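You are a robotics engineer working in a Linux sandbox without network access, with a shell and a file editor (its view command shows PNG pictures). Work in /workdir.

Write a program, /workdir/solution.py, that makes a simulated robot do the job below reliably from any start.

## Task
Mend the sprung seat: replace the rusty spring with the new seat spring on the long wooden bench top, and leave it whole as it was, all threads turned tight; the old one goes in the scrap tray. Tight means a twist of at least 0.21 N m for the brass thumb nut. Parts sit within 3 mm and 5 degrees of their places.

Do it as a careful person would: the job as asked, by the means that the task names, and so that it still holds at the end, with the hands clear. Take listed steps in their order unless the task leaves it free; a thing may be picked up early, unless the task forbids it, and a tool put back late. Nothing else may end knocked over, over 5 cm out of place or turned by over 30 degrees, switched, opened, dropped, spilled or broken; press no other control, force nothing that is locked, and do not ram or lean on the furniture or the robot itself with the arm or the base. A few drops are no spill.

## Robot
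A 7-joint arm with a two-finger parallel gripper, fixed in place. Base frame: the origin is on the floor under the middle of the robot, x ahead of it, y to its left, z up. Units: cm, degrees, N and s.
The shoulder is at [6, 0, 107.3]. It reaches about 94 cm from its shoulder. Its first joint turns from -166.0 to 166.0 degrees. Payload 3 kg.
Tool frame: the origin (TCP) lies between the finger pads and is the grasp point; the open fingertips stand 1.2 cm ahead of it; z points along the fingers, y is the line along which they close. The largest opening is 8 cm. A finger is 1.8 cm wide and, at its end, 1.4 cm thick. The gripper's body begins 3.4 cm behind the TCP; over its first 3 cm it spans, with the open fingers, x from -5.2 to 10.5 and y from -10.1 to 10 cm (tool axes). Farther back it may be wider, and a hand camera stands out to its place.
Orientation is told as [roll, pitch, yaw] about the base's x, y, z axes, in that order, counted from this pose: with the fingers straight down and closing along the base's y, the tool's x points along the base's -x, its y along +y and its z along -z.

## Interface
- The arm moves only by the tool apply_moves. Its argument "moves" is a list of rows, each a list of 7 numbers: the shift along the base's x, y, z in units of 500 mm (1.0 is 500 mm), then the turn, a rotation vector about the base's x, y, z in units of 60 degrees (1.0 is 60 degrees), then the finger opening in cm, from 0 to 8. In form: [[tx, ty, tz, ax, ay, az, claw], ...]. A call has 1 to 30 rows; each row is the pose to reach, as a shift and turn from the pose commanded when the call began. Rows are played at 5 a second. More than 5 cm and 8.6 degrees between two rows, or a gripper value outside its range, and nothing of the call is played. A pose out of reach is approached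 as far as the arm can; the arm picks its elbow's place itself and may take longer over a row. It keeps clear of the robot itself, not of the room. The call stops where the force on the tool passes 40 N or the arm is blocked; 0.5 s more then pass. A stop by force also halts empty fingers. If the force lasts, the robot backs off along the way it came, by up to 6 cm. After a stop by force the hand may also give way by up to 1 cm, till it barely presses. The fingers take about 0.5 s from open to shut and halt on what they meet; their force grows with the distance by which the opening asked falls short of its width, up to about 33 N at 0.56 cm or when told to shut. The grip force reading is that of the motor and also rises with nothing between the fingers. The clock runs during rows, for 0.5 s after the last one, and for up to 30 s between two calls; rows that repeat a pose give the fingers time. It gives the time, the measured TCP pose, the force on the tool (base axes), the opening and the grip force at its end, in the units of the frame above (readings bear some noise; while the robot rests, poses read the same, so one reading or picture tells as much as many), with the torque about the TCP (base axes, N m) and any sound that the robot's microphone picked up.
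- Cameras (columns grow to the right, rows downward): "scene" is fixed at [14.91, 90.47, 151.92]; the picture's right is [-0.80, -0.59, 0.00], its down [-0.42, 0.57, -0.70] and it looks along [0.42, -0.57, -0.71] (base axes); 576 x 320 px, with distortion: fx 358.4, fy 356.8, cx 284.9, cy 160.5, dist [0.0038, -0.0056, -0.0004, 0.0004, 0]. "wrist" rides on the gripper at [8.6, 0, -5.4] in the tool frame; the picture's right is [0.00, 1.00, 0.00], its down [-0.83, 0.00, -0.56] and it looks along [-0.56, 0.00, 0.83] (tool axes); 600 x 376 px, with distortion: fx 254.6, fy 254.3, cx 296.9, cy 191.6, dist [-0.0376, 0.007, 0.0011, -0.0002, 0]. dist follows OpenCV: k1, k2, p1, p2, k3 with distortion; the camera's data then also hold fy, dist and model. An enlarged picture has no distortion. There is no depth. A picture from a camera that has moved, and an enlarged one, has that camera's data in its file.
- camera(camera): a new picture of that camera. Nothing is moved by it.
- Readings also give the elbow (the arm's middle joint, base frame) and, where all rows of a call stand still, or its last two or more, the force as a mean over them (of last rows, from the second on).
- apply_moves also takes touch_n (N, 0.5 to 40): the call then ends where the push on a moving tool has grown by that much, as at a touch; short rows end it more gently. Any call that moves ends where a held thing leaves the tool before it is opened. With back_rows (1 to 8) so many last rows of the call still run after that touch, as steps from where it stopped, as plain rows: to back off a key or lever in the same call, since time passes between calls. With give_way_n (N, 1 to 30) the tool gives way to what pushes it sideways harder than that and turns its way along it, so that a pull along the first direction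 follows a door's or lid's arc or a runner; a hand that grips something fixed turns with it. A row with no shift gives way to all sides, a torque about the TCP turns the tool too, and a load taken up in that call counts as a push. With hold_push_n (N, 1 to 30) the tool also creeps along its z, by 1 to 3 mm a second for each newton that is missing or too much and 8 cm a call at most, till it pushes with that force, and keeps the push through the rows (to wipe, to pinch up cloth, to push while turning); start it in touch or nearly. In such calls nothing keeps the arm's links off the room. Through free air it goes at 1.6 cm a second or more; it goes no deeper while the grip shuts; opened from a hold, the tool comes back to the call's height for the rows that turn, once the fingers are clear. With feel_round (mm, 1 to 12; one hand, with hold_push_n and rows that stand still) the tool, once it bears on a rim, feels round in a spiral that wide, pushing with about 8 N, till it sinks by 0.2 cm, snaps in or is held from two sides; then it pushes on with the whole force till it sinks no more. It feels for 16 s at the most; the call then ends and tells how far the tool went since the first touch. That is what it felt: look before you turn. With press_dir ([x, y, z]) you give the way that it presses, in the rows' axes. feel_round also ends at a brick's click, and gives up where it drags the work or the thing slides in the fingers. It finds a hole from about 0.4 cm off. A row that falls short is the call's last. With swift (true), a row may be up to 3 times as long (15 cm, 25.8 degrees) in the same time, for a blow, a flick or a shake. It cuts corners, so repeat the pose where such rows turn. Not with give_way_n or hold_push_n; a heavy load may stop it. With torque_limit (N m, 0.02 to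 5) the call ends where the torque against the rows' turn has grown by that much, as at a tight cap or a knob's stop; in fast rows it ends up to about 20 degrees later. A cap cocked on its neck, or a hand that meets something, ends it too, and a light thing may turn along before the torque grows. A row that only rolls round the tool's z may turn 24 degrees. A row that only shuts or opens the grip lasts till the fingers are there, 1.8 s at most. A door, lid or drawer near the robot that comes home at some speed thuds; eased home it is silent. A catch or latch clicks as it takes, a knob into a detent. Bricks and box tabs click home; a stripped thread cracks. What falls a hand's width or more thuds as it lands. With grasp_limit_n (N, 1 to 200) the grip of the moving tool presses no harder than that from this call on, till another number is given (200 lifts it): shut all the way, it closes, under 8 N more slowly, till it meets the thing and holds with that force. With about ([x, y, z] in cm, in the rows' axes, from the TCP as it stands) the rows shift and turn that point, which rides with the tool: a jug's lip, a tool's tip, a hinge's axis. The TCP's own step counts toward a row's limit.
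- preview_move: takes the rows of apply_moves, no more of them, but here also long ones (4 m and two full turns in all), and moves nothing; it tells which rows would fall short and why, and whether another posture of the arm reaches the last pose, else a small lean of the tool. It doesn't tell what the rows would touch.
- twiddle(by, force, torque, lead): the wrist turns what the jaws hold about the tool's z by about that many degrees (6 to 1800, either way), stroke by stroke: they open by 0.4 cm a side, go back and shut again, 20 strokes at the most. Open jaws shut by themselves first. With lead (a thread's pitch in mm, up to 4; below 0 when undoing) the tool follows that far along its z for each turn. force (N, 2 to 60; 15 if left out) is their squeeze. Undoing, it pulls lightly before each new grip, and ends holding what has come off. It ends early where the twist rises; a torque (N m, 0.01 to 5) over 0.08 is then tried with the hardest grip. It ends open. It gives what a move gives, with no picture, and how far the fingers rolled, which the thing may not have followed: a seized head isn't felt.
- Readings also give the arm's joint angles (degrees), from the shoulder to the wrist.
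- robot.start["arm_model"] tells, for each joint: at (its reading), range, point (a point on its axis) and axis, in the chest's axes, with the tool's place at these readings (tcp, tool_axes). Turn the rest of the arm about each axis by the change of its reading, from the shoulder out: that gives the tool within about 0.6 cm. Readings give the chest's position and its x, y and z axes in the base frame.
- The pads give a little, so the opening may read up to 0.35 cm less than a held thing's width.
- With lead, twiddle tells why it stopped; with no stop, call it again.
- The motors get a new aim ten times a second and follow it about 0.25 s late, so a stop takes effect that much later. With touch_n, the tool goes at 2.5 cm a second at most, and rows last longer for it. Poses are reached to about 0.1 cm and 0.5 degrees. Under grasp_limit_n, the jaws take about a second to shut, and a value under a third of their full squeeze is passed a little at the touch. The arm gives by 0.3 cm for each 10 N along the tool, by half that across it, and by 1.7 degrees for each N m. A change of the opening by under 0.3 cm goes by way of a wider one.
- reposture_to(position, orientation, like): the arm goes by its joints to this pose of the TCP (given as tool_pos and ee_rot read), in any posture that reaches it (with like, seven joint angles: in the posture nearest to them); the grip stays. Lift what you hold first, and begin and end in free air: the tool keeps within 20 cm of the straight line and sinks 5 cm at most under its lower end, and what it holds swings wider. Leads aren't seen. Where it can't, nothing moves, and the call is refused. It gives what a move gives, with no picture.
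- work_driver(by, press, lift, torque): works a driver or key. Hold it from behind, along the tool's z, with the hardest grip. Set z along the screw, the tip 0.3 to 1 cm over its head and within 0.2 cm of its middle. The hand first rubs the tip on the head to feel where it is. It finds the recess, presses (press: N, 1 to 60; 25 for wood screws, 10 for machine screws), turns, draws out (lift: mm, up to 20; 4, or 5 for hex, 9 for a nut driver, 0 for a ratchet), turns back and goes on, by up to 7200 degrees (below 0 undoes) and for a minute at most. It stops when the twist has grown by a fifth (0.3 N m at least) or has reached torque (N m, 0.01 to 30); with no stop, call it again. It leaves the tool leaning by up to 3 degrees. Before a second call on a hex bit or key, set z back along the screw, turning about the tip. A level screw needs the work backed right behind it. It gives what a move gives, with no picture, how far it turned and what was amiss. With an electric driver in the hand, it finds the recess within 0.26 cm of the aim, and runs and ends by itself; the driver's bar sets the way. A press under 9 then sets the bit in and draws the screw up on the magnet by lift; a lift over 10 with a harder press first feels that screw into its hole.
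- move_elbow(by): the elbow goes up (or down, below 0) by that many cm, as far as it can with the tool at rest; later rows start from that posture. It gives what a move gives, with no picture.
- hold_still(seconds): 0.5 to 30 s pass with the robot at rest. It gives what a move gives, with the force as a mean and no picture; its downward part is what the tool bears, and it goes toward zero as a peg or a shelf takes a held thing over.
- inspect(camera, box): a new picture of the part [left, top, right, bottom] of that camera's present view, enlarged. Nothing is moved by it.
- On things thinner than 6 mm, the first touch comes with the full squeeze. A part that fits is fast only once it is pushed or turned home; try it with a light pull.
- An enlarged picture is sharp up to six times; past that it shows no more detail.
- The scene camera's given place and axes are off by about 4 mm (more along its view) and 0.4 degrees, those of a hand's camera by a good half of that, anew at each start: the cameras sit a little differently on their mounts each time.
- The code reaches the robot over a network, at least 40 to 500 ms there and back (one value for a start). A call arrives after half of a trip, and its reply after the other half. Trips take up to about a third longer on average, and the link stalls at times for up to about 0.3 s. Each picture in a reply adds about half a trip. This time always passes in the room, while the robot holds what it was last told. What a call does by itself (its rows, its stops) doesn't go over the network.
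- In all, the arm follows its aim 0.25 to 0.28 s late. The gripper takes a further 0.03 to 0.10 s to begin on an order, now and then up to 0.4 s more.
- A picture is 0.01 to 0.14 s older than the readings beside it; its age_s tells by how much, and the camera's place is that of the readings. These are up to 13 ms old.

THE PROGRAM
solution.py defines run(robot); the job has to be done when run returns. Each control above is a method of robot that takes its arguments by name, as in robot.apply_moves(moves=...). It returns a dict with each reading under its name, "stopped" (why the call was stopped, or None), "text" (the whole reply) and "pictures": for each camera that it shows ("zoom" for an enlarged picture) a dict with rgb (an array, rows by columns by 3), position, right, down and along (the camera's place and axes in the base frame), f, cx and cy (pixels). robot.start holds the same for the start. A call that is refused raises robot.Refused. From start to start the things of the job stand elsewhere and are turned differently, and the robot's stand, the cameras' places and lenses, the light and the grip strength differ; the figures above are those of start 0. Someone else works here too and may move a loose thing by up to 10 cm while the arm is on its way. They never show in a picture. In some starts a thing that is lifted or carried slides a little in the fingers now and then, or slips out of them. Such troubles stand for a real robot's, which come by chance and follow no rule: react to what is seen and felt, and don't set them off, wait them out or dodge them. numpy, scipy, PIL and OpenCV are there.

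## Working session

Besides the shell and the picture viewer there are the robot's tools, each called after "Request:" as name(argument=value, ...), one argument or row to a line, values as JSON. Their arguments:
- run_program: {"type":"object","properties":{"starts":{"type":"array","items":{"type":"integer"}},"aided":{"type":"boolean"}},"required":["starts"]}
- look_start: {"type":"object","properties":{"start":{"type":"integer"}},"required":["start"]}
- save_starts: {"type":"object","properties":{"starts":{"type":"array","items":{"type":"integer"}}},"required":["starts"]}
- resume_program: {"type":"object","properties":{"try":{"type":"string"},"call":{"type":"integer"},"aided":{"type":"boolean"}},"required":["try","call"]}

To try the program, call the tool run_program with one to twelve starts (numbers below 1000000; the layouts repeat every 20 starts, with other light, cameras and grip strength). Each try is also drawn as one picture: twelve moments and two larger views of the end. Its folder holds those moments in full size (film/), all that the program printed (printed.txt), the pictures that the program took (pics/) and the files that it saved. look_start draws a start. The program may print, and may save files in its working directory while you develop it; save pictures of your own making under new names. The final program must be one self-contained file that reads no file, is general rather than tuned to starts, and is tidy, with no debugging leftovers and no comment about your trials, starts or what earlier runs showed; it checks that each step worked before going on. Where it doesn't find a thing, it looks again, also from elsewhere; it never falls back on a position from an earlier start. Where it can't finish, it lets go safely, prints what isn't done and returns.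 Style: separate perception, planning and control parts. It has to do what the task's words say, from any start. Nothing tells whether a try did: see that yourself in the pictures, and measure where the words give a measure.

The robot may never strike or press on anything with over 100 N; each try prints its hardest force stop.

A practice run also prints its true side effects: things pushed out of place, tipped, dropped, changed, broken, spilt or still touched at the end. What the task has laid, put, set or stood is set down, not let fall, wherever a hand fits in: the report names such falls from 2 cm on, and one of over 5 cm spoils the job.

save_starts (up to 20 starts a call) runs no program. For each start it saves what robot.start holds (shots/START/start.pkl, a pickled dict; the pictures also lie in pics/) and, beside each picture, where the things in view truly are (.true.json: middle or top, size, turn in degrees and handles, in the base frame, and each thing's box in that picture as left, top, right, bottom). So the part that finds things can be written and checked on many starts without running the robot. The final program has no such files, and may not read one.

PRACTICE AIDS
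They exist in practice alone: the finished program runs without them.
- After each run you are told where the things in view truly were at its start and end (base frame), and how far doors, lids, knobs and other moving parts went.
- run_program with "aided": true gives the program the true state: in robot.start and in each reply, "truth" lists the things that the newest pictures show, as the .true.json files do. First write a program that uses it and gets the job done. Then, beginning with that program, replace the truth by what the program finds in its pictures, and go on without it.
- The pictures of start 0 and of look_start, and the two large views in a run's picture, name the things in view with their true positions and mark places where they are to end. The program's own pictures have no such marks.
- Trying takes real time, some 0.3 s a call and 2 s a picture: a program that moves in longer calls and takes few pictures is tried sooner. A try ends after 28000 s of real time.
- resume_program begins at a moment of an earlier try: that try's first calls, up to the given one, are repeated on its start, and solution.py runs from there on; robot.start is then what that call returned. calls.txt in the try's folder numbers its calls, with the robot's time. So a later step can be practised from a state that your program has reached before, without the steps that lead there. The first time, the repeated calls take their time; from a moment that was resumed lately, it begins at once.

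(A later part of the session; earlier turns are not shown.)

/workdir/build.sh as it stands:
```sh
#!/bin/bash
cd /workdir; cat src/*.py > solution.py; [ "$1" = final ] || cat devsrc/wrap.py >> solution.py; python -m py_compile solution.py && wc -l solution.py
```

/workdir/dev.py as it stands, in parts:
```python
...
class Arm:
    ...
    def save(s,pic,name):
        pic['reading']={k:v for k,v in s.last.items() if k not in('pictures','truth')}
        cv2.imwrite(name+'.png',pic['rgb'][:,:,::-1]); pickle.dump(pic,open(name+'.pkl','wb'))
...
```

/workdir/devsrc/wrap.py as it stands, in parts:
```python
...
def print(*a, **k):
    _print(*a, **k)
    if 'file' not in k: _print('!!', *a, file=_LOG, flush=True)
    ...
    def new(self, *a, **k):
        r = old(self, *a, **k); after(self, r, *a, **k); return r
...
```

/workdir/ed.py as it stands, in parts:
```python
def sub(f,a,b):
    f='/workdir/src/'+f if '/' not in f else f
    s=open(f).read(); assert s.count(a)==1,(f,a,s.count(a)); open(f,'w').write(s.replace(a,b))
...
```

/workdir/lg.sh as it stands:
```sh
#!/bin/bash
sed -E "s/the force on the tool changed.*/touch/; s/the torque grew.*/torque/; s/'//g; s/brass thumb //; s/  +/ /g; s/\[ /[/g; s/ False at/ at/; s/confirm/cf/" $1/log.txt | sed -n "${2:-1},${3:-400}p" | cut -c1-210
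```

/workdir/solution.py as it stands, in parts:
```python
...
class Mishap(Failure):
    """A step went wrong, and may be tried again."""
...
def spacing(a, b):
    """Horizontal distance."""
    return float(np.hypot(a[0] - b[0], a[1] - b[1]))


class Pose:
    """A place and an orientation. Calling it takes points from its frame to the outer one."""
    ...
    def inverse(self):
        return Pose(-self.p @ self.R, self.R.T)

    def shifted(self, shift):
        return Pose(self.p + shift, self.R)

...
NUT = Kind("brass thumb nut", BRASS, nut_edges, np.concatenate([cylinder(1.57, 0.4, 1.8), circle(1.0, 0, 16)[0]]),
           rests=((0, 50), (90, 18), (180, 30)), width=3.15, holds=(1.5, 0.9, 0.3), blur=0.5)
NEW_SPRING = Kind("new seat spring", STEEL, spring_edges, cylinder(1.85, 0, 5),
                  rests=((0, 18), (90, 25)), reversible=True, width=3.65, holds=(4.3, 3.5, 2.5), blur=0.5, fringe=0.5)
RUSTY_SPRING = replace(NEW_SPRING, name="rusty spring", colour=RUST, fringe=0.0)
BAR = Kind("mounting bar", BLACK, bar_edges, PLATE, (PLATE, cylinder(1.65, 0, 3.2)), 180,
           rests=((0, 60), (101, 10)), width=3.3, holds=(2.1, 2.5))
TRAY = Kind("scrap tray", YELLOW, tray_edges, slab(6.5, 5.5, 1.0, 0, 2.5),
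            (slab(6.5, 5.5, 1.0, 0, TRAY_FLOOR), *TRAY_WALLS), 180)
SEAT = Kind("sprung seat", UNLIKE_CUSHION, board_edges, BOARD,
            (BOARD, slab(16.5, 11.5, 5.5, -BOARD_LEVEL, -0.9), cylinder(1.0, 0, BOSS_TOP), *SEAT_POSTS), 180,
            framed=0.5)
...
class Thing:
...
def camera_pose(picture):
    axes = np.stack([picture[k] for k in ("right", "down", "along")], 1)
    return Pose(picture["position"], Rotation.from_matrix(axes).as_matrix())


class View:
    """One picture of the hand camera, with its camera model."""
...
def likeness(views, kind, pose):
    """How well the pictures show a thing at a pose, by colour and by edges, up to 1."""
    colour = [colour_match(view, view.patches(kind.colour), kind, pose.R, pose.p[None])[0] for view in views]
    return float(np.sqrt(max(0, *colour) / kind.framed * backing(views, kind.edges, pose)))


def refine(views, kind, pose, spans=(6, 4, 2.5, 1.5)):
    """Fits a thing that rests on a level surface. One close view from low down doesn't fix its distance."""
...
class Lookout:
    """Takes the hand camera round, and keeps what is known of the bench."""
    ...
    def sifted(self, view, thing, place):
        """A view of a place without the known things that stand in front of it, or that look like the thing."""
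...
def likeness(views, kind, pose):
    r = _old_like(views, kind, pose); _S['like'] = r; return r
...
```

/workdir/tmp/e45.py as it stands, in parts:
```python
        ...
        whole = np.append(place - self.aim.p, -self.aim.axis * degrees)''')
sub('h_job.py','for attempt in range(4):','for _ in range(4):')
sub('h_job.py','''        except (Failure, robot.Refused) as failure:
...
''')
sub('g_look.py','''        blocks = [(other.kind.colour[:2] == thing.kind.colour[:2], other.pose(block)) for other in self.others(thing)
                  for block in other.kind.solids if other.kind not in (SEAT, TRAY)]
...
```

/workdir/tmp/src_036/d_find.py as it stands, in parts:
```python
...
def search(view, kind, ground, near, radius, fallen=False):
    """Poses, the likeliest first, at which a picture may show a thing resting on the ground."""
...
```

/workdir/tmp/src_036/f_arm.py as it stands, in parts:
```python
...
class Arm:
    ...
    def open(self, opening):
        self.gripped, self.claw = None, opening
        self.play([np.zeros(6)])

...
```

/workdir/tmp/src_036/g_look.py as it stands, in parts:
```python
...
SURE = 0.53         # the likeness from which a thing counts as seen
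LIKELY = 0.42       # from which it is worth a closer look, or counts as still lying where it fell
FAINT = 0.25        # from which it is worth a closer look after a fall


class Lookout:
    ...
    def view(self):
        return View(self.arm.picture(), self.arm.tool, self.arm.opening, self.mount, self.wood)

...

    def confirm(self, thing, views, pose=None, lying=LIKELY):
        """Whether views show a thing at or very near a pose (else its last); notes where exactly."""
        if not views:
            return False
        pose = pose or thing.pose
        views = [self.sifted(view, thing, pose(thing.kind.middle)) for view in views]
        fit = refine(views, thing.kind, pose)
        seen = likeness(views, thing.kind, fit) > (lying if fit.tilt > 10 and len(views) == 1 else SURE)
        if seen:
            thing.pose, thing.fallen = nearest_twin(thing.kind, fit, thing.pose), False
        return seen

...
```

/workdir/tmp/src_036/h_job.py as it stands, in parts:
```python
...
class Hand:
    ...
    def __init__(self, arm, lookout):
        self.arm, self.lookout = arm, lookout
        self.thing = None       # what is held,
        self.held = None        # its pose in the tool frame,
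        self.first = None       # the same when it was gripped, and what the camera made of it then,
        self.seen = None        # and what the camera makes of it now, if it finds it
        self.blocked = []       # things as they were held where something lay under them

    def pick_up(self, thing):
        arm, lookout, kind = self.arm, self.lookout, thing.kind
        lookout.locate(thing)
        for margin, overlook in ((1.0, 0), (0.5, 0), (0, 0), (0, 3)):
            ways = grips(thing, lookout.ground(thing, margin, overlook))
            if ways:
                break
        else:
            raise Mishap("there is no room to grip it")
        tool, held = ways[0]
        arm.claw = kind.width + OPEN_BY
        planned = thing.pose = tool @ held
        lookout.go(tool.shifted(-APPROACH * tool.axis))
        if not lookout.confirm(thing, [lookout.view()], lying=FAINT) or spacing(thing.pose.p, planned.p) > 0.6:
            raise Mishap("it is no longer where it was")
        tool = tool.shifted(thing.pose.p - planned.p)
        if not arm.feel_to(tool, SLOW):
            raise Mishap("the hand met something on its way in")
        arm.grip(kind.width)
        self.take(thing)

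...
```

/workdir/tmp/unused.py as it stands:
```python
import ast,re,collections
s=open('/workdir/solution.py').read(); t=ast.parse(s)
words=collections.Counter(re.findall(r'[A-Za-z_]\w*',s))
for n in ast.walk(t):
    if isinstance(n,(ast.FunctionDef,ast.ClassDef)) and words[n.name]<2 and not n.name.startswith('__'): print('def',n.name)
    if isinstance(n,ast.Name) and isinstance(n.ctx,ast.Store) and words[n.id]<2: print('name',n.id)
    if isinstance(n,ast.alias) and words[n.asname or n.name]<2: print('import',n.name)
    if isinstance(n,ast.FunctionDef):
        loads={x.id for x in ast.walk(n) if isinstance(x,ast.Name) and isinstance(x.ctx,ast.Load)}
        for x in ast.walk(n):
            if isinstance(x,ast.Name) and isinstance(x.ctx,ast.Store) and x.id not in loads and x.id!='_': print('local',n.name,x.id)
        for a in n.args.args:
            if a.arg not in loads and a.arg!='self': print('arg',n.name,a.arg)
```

```bash
cd /workdir; ./build.sh final; cmp solution.py tmp/solution_036.py && echo restored; grep -h twists runs/037_*/log.txt | cut -c1-160; ./lg.sh runs/037_start642197 | sed -n '/== fit the new/,/== put the bar/p' | cut -c1-190; ls runs/036_start642197/pics/*wrist.png | sed 's/.*pics.//; s/_wrist.png//' | tr '\n' ' '; echo; ls runs/036_start653250/pics/*wrist.png | sed 's/.*pics.//; s/_wrist.png//' | tr '\n' ' '; cat runs/036_start653250/pics/003_wrist.json
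```

```text
1683 solution.py
restored
 985.6 twists [0.1, 0.19, 0.17, 0.28, 0.07, 0.14, 0.01, 0.04, 0.27, 0.36]
1005.9 twists [0.15, 0.11, 0.19, 0.2, 0.23, 0.35]
1044.9 twists [0.23, 0.13, 0.3, 0.11, 0.14, 0.34]
1071.2 twists [0.16, 0.24, 0.13, 0.29, 0.16, 0.39]
 978.6 twists [0.25, 0.29, 0.27, 0.31]
1003.9 twists [0.15, 0.17, 0.03, 0.05, 0.34]
 462.9 == fit the new spring
 469.6 v48 cf new seat spring True 0.90 at[65.02 65. 76.53] tilt0/0 err[-0.08 -0.1 0.03]
 479.2 v49 cf new seat spring True 0.61 at[65.09 65.1 76.53] tilt0/0 err[-0.01 0. 0.03]
 484.1 v50 take new seat spring held [-2.06 -0.02 3.78] op 3.58 stance [23. -19. 230.] free [-0.11 0.01 -0.08] -2.0 0.62 at[64.98 65.13 76.53] tilt0/0 err[-0.02 0.03 0.03]
!! fit the new spring: it cant be put on from this grip
 484.1 park [48. 41. 74.] tilt 2 stance [-22. -17. 128.]
 487.6 v51 grip [-0.31 0. -0.05] -3.0 0.69 at[65.06 64.97 78.11] tilt3/0 err[-0.14 -0.13 -0.09]
 503.3 v52 grip [-0.22 -0.01 -0.06] -2.0 0.75 at[48.12 41.3 78.1 ] tilt7/2 err[-0.18 0.2 -0.2 ]
 507.0 move {touch_n: 6.0} [48.37, 41.17, 78.37] [-0.1, 28.2, 128.4] F [0.1, 0.4, 0.8] T 0.01 op 3.58 row 12: touch
 509.6 move {touch_n: 6.0} [48.31, 41.19, 78.36] [0.3, 28.1, 128.6] F [-1.1, 0.0, 1.0] T -0.01 op 3.58 row 2: touch
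 511.0 move {touch_n: 6.0} [48.29, 41.17, 78.36] [0.3, 28.0, 128.6] F [-0.4, 0.3, -0.1] T -0.01 op 3.58 row 3: touch
 531.5 v56 cf new seat spring True 0.79 at[48.32 41.09 76.53] tilt0/0 err[0.02 -0.01 0.03]
 541.5 v58 cf new seat spring True 0.83 at[48.3 41.08 76.53] tilt0/0 err[-0. -0.02 0.03]
 545.7 v59 cf new seat spring False 0.00 
!! fit the new spring: it is no longer where it was
 552.5 v61 cf new seat spring False 0.00 
 568.4 v65 cf new seat spring True 0.80 at[51.41 46.94 76.53] tilt0/0 err[0.01 -0.06 0.03]
 577.9 v66 cf new seat spring True 0.89 at[51.39 46.95 76.53] tilt0/0 err[-0.01 -0.05 0.03]
 583.0 v67 take new seat spring held [0.03 0.02 4.28] op 3.64 stance [-0. 0. -0.] free [-0.12 0.02 0.09] 0.0 0.91 at[51.41 46.94 76.53] tilt0/0 err[0.01 0.04 0.03]
 587.6 v68 grip [0.12 -0.03 -0.07] 0.0 0.89 at[51.42 46.97 83.6 ] tilt0/0 err[0.02 0.07 0. ]
 597.5 v69 grip [-0.01 0.01 0.03] 0.0 0.71 True at[64.31 38.9 85.06] tilt0/0 err[0.01 -0. -0.04]
 604.1 move {touch_n: 6.0} [64.32, 39.08, 83.91] [-0.3, -0.1, -2.0] F [0.4, 0.0, 0.0] T 0.0 op 3.64 row 12: touch
 605.6 move {touch_n: 6.0} [64.27, 39.02, 83.91] [-0.3, -0.1, -2.0] F [0.2, 0.0, 0.8] T 0.02 op 3.64 row 4: touch
 607.8 v70 grip [-0.13 0.03 0.07] -0.0 0.72 True at[64.24 39.03 82.13] tilt0/0 err[0.04 0.03 0.03]
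 607.8 lowered -0.01 off [-0.08 -0.1 0. ]
 615.5 v72 cf new seat spring True 0.85 at[64.25 39.02 82.13] tilt0/0 err[-0.05 0.02 0.03]
 615.5 == put the bar back
000 003 006 008 011 014 017 019 030 032 035 039 042 045 048 050 053 112 116 120 123 126 129 190 193 196 199 202 204 206 208 212 214 218 221 224 226 228 230 233 236 238 242 245 248 250 252 254 256 260 264 266 269 274 276 279 284 286 289 293 296 299 302 304 308 311 314 316 318 320 322 325 327 329 332 334 337 344 349 351 353 355 357 360 362 366 372 376 378 380 382 384 386 389 391 393 395 398 400 403 410 414 416 458 460 462 464 466 468 471 473 476 483 487 489 537 539 541 560 576 578 580 582 
000 003 006 009 011 014 016 019 030 032 035 038 040 043 046 048 051 054 056 059 061 064 066 069 071 074 076 079 081 128 132 136 139 142 145 190 193 197 200 203 205 207 209 213 215 218 222 225 227 229 231 233 237 239 242 246 249 251 253 255 257 261 264 266 269 276 280 282 284 286 288 292 294 297 301 306 308 310 312 314 316 319 321 325 330 332 337 339 341 343 345 406 408 410 412 414 416 420 422 425 429 433 435 474 476 478 498 513 516 518 520 {"position": [38.43, 8.41, 118.73], "right": [-0.2573, 0.9663, 0.0012], "down": [0.8011, 0.2127, 0.5594], "along": [0.5403, 0.1449, -0.8289], "f": 254.6, "cx": 296.9, "cy": 191.6, "fy": 254.3, "dist": [-0.0376, 0.007, 0.0011, -0.0002, 0], "model": "radial", "age_s": 0.04}
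```

```bash
cd /workdir; cat > tmp/sheet.py <<'EOF'
import sys, glob
from PIL import Image, ImageDraw
d,a,b,out=sys.argv[1],int(sys.argv[2]),int(sys.argv[3]),sys.argv[4]
fs=[f for f in sorted(glob.glob(d+'/pics/*wrist.png')) if a<=int(f.split('/')[-1][:3])<=b]
W,H=300,188
im=Image.new('RGB',(W*6,H*((len(fs)+5)//6)))
for i,p in enumerate(fs):
    t=Image.open(p).convert('RGB').resize((W,H),Image.LANCZOS)
    ImageDraw.Draw(t).text((3,3),p.split('/')[-1][:3],fill='white')
    im.paste(t,(W*(i%6),H*(i//6)))
im.save(out)
EOF
python tmp/sheet.py runs/036_start642197 248 314 tmp/s1.png; python tmp/sheet.py runs/036_start653250 14 81 tmp/s2.png
```

```text
(no output)
```

View /workdir/tmp/s1.png

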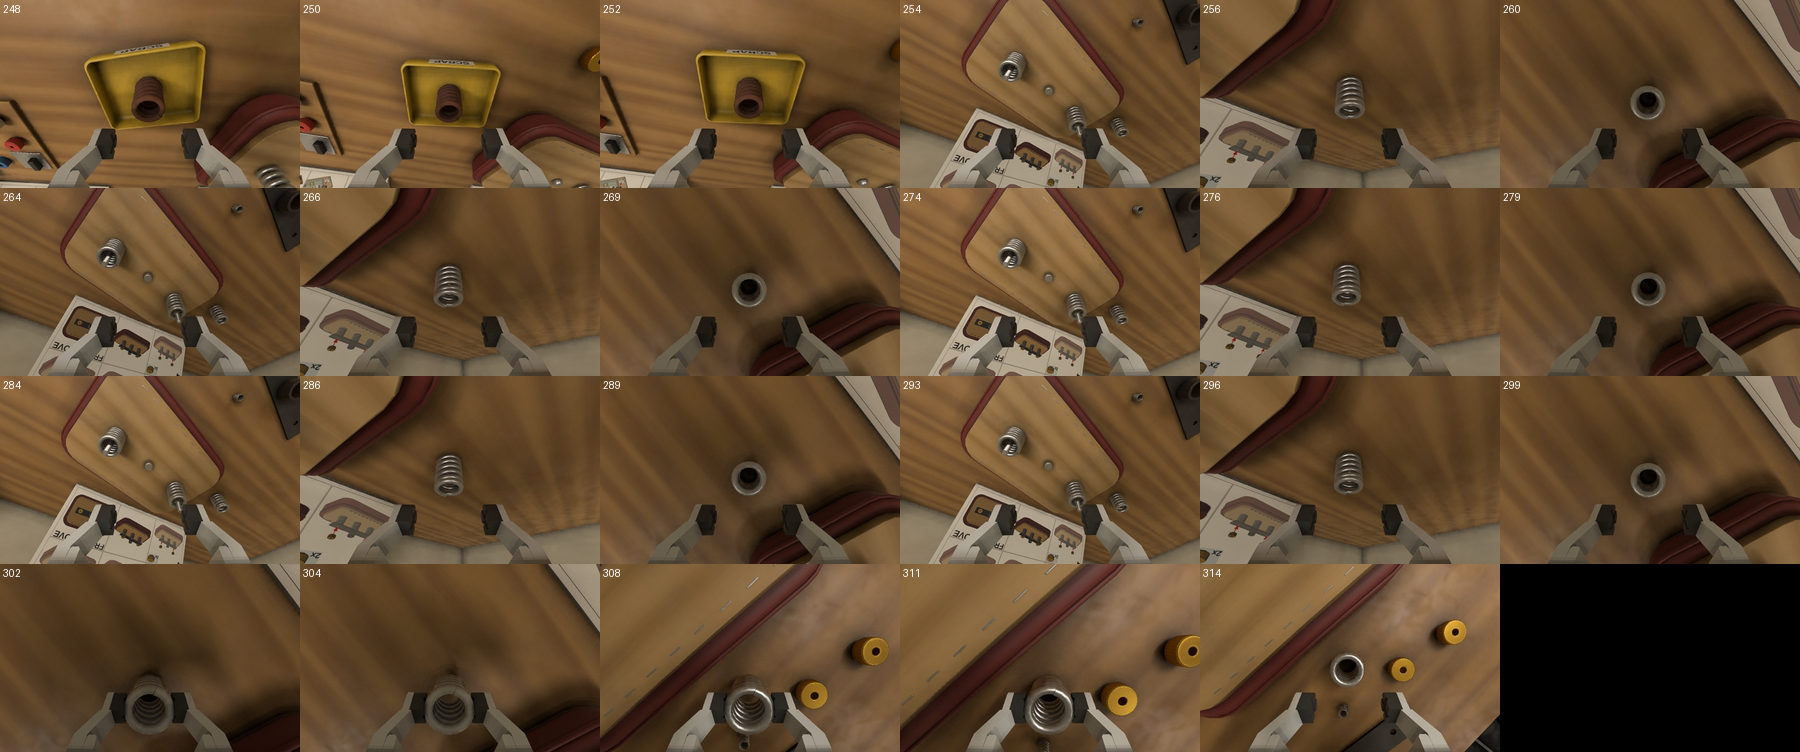

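View /workdir/tmp/s2.png

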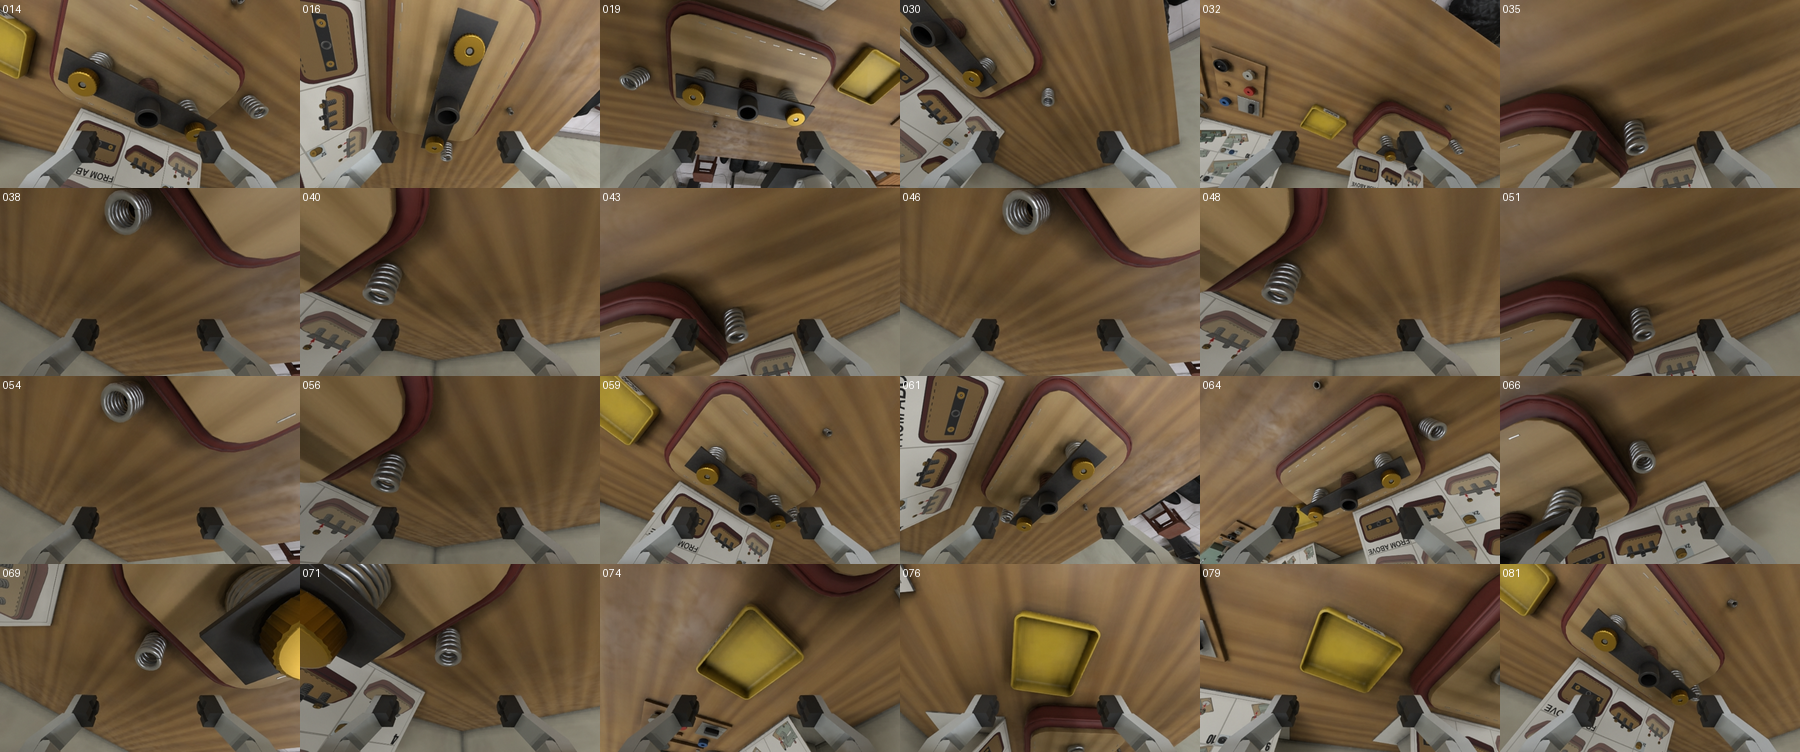

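```bash
cd /workdir; python tmp/sheet.py runs/036_start653250 253 345 tmp/s2.png; python - <<'EOF'
import glob,re,collections
# likeness at the approach check: the confirm just before a "take" or "no longer where it was"
ok=collections.defaultdict(list); bad=collections.defaultdict(list)
for f in sorted(glob.glob('runs/0[23]*_start*/log.txt')):
    if int(f[5:8])<26: continue
    L=open(f).read().split('\n'); last=None
    for l in L:
        m=re.search(r'confirm (.*?) (True|False) (\d\.\d\d)(.*)',l)
        if m: last=m
        if ' take ' in l and '==' not in l and '!!' not in l and last and last[1] in l:
            if 'tilt0' in last[4]: ok[last[1]].append(float(last[3]))
            last=None
        if 'no longer where' in l and last: bad[last[1]].append((last[2][0],float(last[3]),f[5:8]+'_'+f.split('start')[1].split('/')[0])); last=None
for k in ok: print(k,len(ok[k]),sorted(ok[k])[:8])
for k in bad: print('BAD',k,bad[k])
EOF
```

```text
brass thumb nut 88 [0.54, 0.76, 0.78, 0.78, 0.79, 0.8, 0.8, 0.8]
mounting bar 56 [0.69, 0.71, 0.72, 0.73, 0.73, 0.73, 0.73, 0.73]
rusty spring 27 [0.65, 0.67, 0.7, 0.73, 0.75, 0.77, 0.78, 0.84]
new seat spring 31 [0.61, 0.65, 0.7, 0.71, 0.73, 0.73, 0.75, 0.75]
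BAD brass thumb nut [('F', 0.0, '032_118'), ('F', 0.0, '032_119'), ('F', 0.0, '032_120')]
BAD rusty spring [('F', 0.41, '032_125'), ('F', 0.39, '032_125')]
BAD new seat spring [('F', 0.0, '037_642197')]
BAD mounting bar [('F', 0.0, '037_653250')]
```

View /workdir/tmp/s2.png

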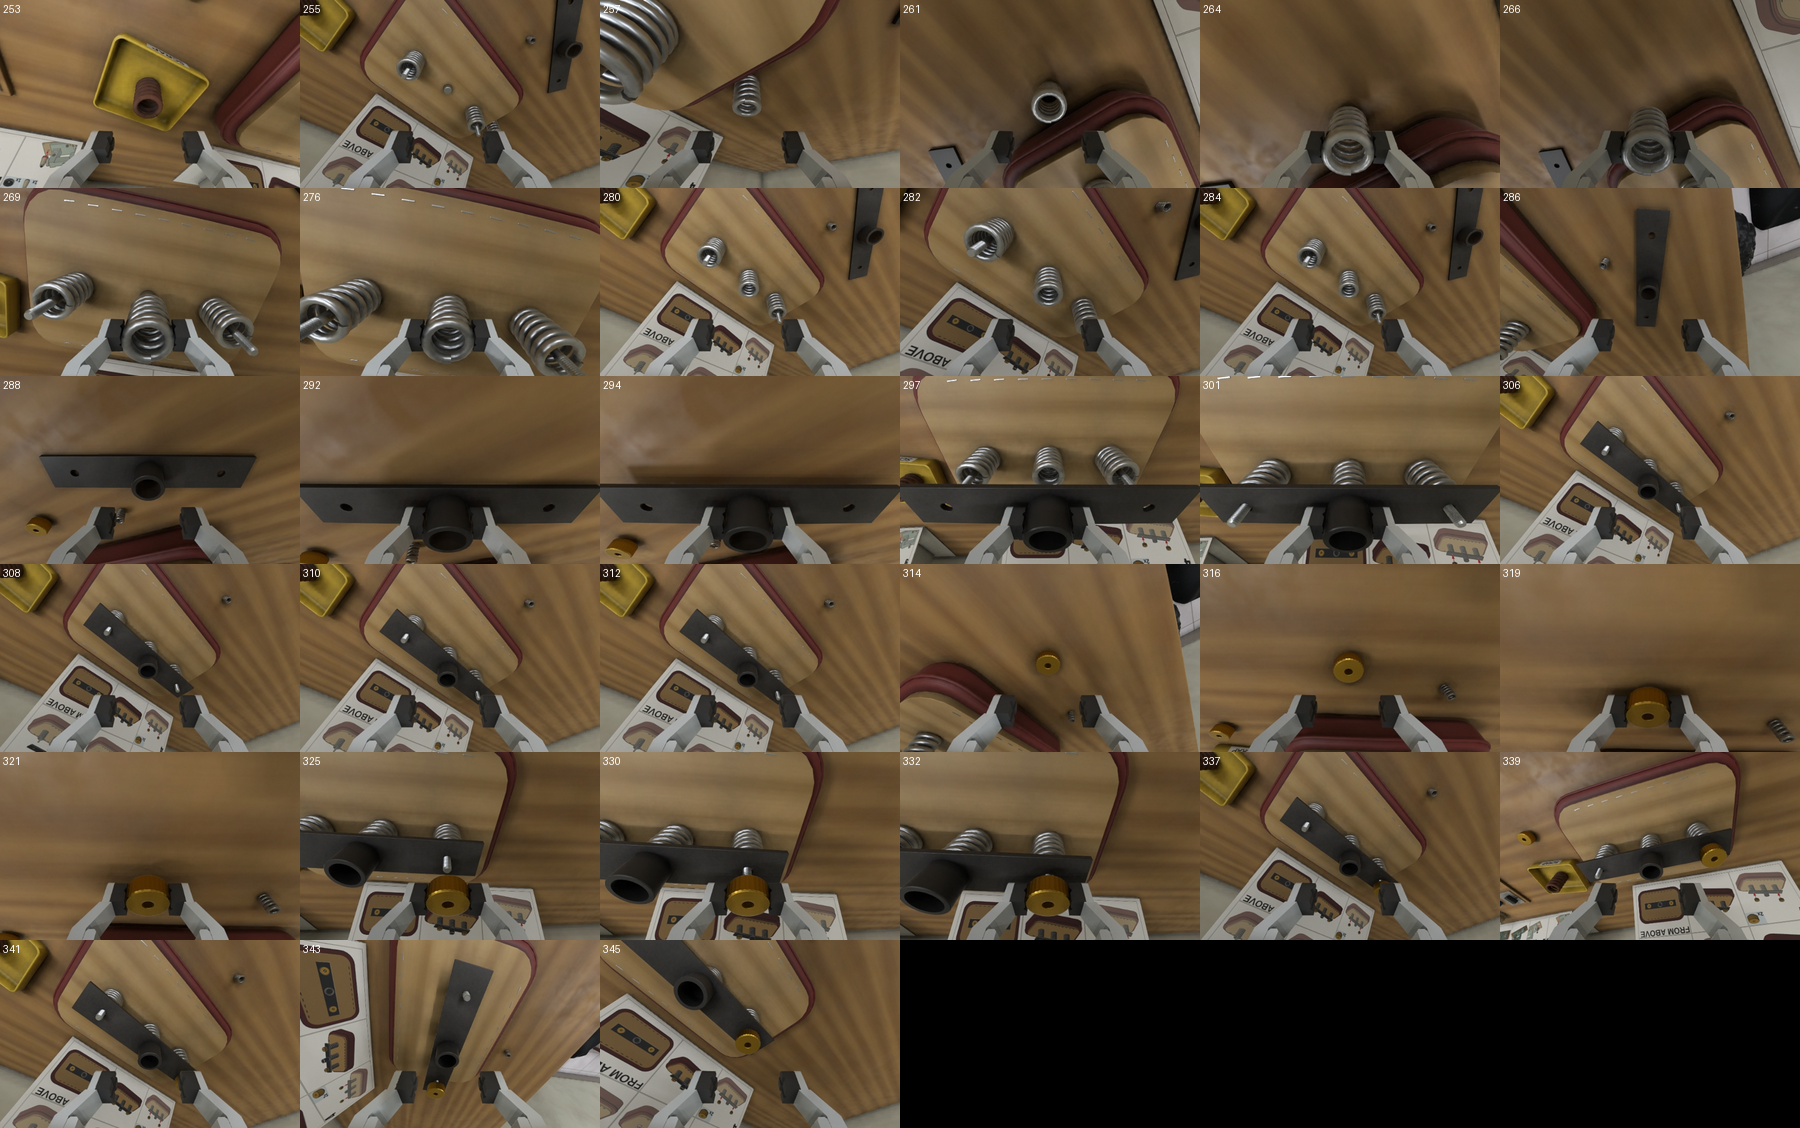

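```bash
cd /workdir; cat > tmp/t41.py <<'EOF'
import sys; sys.path.insert(0,'/workdir')
import glob,re,pickle,json,cv2,numpy as np, collections
from solution import *
KINDS={k.name:k for k in (NUT,NEW_SPRING,RUSTY_SPRING,BAR,TRAY,SEAT)}
def load(d,n,pic=None,tool=None):
    m=pickle.load(open(f'{d}/v{n:03d}.pkl','rb'))
    p=dict(m['pic']); p['rgb']=cv2.imread(f'{d}/v{n:03d}.png')[:,:,::-1].copy()
    v=View(pic or p,tool or Pose(*m['tool']),m['opening'],Pose(*m['mount']),m['wood'])
    lo=Lookout.__new__(Lookout); lo.things=[Thing(KINDS[a],Pose(b,c)) for a,b,c in m['things']]; lo.seat=lo.things[0]
    return m,p,v,lo
def score(lo,v,thing,pose):
    s=[lo.sifted(v,thing,pose(thing.kind.middle))]; fit=refine(s,thing.kind,pose); return likeness(s,thing.kind,fit),fit
d='runs/037_start642197'; m,p,v,lo=load(d,49)
nominal=Pose(*m['tool']).inverse()@camera_pose(p)
for n in (260,269,279,289,299):
    q=json.load(open(f'runs/036_start642197/pics/{n}_wrist.json')); q['rgb']=cv2.imread(f'runs/036_start642197/pics/{n}_wrist.png')[:,:,::-1].copy()
    _,_,v,lo=load(d,49,q,camera_pose(q)@nominal.inverse())
    t=[t for t in lo.things if t.kind is NEW_SPRING][0]
    s,fit=score(lo,v,t,t.pose); print(n,round(s,2),fit.p.round(2))
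res=collections.defaultdict(list); rng=np.random.default_rng(0)
for f in sorted(glob.glob('runs/0[23]*_start*/log.txt')):
    if int(f[5:8])<29: continue
    d=f[:-8]; last=None
    for l in open(f):
        m=re.search(r'v(\d+) confirm (.*?) True (\d\.\d\d) at\[(.*?)\] tilt0',l)
        if m: last=m
        elif 'confirm' in l: last=None
        if re.search(r'v\d+ take ',l) and last and last[2] in l:
            _,_,v,lo=load(d,int(last[1])); at=np.array(last[4].split(),float)
            t=min((t for t in lo.things if t.kind.name==last[2]),key=lambda t:spacing(t.pose.p,at))
            true=score(lo,v,t,t.pose)[1]
            for r in (0.8,1.2,1.8,2.5,3.5):
                for a in rng.uniform(0,6.28,2):
                    prior=true.shifted(r*np.array([np.cos(a),np.sin(a),0])); s,fit=score(lo,v,t,prior)
                    wrong=spacing(fit.p,prior.p)<=0.6 and spacing(fit.p,true.p)>0.5
                    res[(last[2],r)].append(s if wrong else 0)
            last=None
for k in sorted(res):
    a=np.array(res[k]); print(k,len(a),'wrongly accepted at .25/.33/.42/.53:',[(int((a>t).sum())) for t in (.25,.33,.42,.53)])
EOF
timeout 560 python tmp/t41.py
```

```text
260 0.53 [65.1  65.11 74.03]
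269 0.46 [65.09 65.11 74.03]
279 0.45 [65.1  65.12 74.03]
289 0.5 [65.1  65.11 74.03]
299 0.57 [65.09 65.1  74.03]
('brass thumb nut', 0.8) 176 wrongly accepted at .25/.33/.42/.53: [54, 2, 1, 1]
('brass thumb nut', 1.2) 176 wrongly accepted at .25/.33/.42/.53: [5, 0, 0, 0]
('brass thumb nut', 1.8) 176 wrongly accepted at .25/.33/.42/.53: [0, 0, 0, 0]
('brass thumb nut', 2.5) 176 wrongly accepted at .25/.33/.42/.53: [0, 0, 0, 0]
('brass thumb nut', 3.5) 176 wrongly accepted at .25/.33/.42/.53: [0, 0, 0, 0]
('mounting bar', 0.8) 112 wrongly accepted at .25/.33/.42/.53: [18, 10, 0, 0]
('mounting bar', 1.2) 112 wrongly accepted at .25/.33/.42/.53: [34, 5, 0, 0]
('mounting bar', 1.8) 112 wrongly accepted at .25/.33/.42/.53: [4, 1, 0, 0]
('mounting bar', 2.5) 112 wrongly accepted at .25/.33/.42/.53: [9, 1, 0, 0]
('mounting bar', 3.5) 112 wrongly accepted at .25/.33/.42/.53: [10, 5, 0, 0]
('new seat spring', 0.8) 62 wrongly accepted at .25/.33/.42/.53: [62, 57, 32, 4]
('new seat spring', 1.2) 62 wrongly accepted at .25/.33/.42/.53: [29, 13, 0, 0]
('new seat spring', 1.8) 62 wrongly accepted at .25/.33/.42/.53: [11, 1, 1, 0]
('new seat spring', 2.5) 62 wrongly accepted at .25/.33/.42/.53: [1, 1, 0, 0]
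('new seat spring', 3.5) 62 wrongly accepted at .25/.33/.42/.53: [0, 0, 0, 0]
('rusty spring', 0.8) 54 wrongly accepted at .25/.33/.42/.53: [19, 11, 4, 0]
('rusty spring', 1.2) 54 wrongly accepted at .25/.33/.42/.53: [3, 0, 0, 0]
('rusty spring', 1.8) 54 wrongly accepted at .25/.33/.42/.53: [0, 0, 0, 0]
('rusty spring', 2.5) 54 wrongly accepted at .25/.33/.42/.53: [0, 0, 0, 0]
('rusty spring', 3.5) 54 wrongly accepted at .25/.33/.42/.53: [0, 0, 0, 0]
```

```bash
cd /workdir; cat > tmp/e46.py <<'EOF'
import sys; sys.path.insert(0,'/workdir')
from ed import *
sub('g_look.py','def confirm(self, thing, views, pose=None, lying=LIKELY):','def confirm(self, thing, views, pose=None, needed=None):')
sub('g_look.py','''        seen = likeness(views, thing.kind, fit) > (lying if fit.tilt > 10 and len(views) == 1 else SURE)
''','''        needed = needed or (LIKELY if fit.tilt > 10 and len(views) == 1 else SURE)
        seen = likeness(views, thing.kind, fit) > needed
''')
sub('g_look.py','''FAINT = 0.25        # from which it is worth a closer look after a fall
''','''FAINT = 0.25        # from which it is worth a closer look after a fall, or will do where it is hard to see
''')
sub('h_job.py','''        self.blocked = []       # things as they were held where something lay under them
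''','''        self.blocked = []       # things as they were held where something lay under them
        self.unseen = []        # places at which a thing wasn't recognised on the way in to it
''')
sub('h_job.py','''        if not lookout.confirm(thing, [lookout.view()], lying=FAINT) or spacing(thing.pose.p, planned.p) > 0.6:
            raise Mishap("it is no longer where it was")
''','''        hard_to_see = planned.tilt > 10 or any(spacing(place, planned.p) < 0.3 for place in self.unseen)
        seen = lookout.confirm(thing, [lookout.view()], needed=FAINT if hard_to_see else SURE)
        if not seen or spacing(thing.pose.p, planned.p) > 0.6:
            self.unseen.append(planned.p)
            raise Mishap("it isn't seen where it was")
''')
EOF
python tmp/e46.py && ./build.sh final && awk 'length>120{print FILENAME": "FNR}' solution.py; python tmp/unused.py; grep -n "lying=" solution.py; diff tmp/solution_036.py solution.py
```

```text
1688 solution.py
def run
1137c1137
< FAINT = 0.25        # from which it is worth a closer look after a fall
---
> FAINT = 0.25        # from which it is worth a closer look after a fall, or will do where it is hard to see
1265c1265
<     def confirm(self, thing, views, pose=None, lying=LIKELY):
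---
>     def confirm(self, thing, views, pose=None, needed=None):
1272c1272,1273
<         seen = likeness(views, thing.kind, fit) > (lying if fit.tilt > 10 and len(views) == 1 else SURE)
---
>         needed = needed or (LIKELY if fit.tilt > 10 and len(views) == 1 else SURE)
>         seen = likeness(views, thing.kind, fit) > needed
1369a1371
>         self.unseen = []        # places at which a thing wasn't recognised on the way in to it
1384,1385c1386,1390
<         if not lookout.confirm(thing, [lookout.view()], lying=FAINT) or spacing(thing.pose.p, planned.p) > 0.6:
<             raise Mishap("it is no longer where it was")
---
>         hard_to_see = planned.tilt > 10 or any(spacing(place, planned.p) < 0.3 for place in self.unseen)
>         seen = lookout.confirm(thing, [lookout.view()], needed=FAINT if hard_to_see else SURE)
>         if not seen or spacing(thing.pose.p, planned.p) > 0.6:
>             self.unseen.append(planned.p)
>             raise Mishap("it isn't seen where it was")
```

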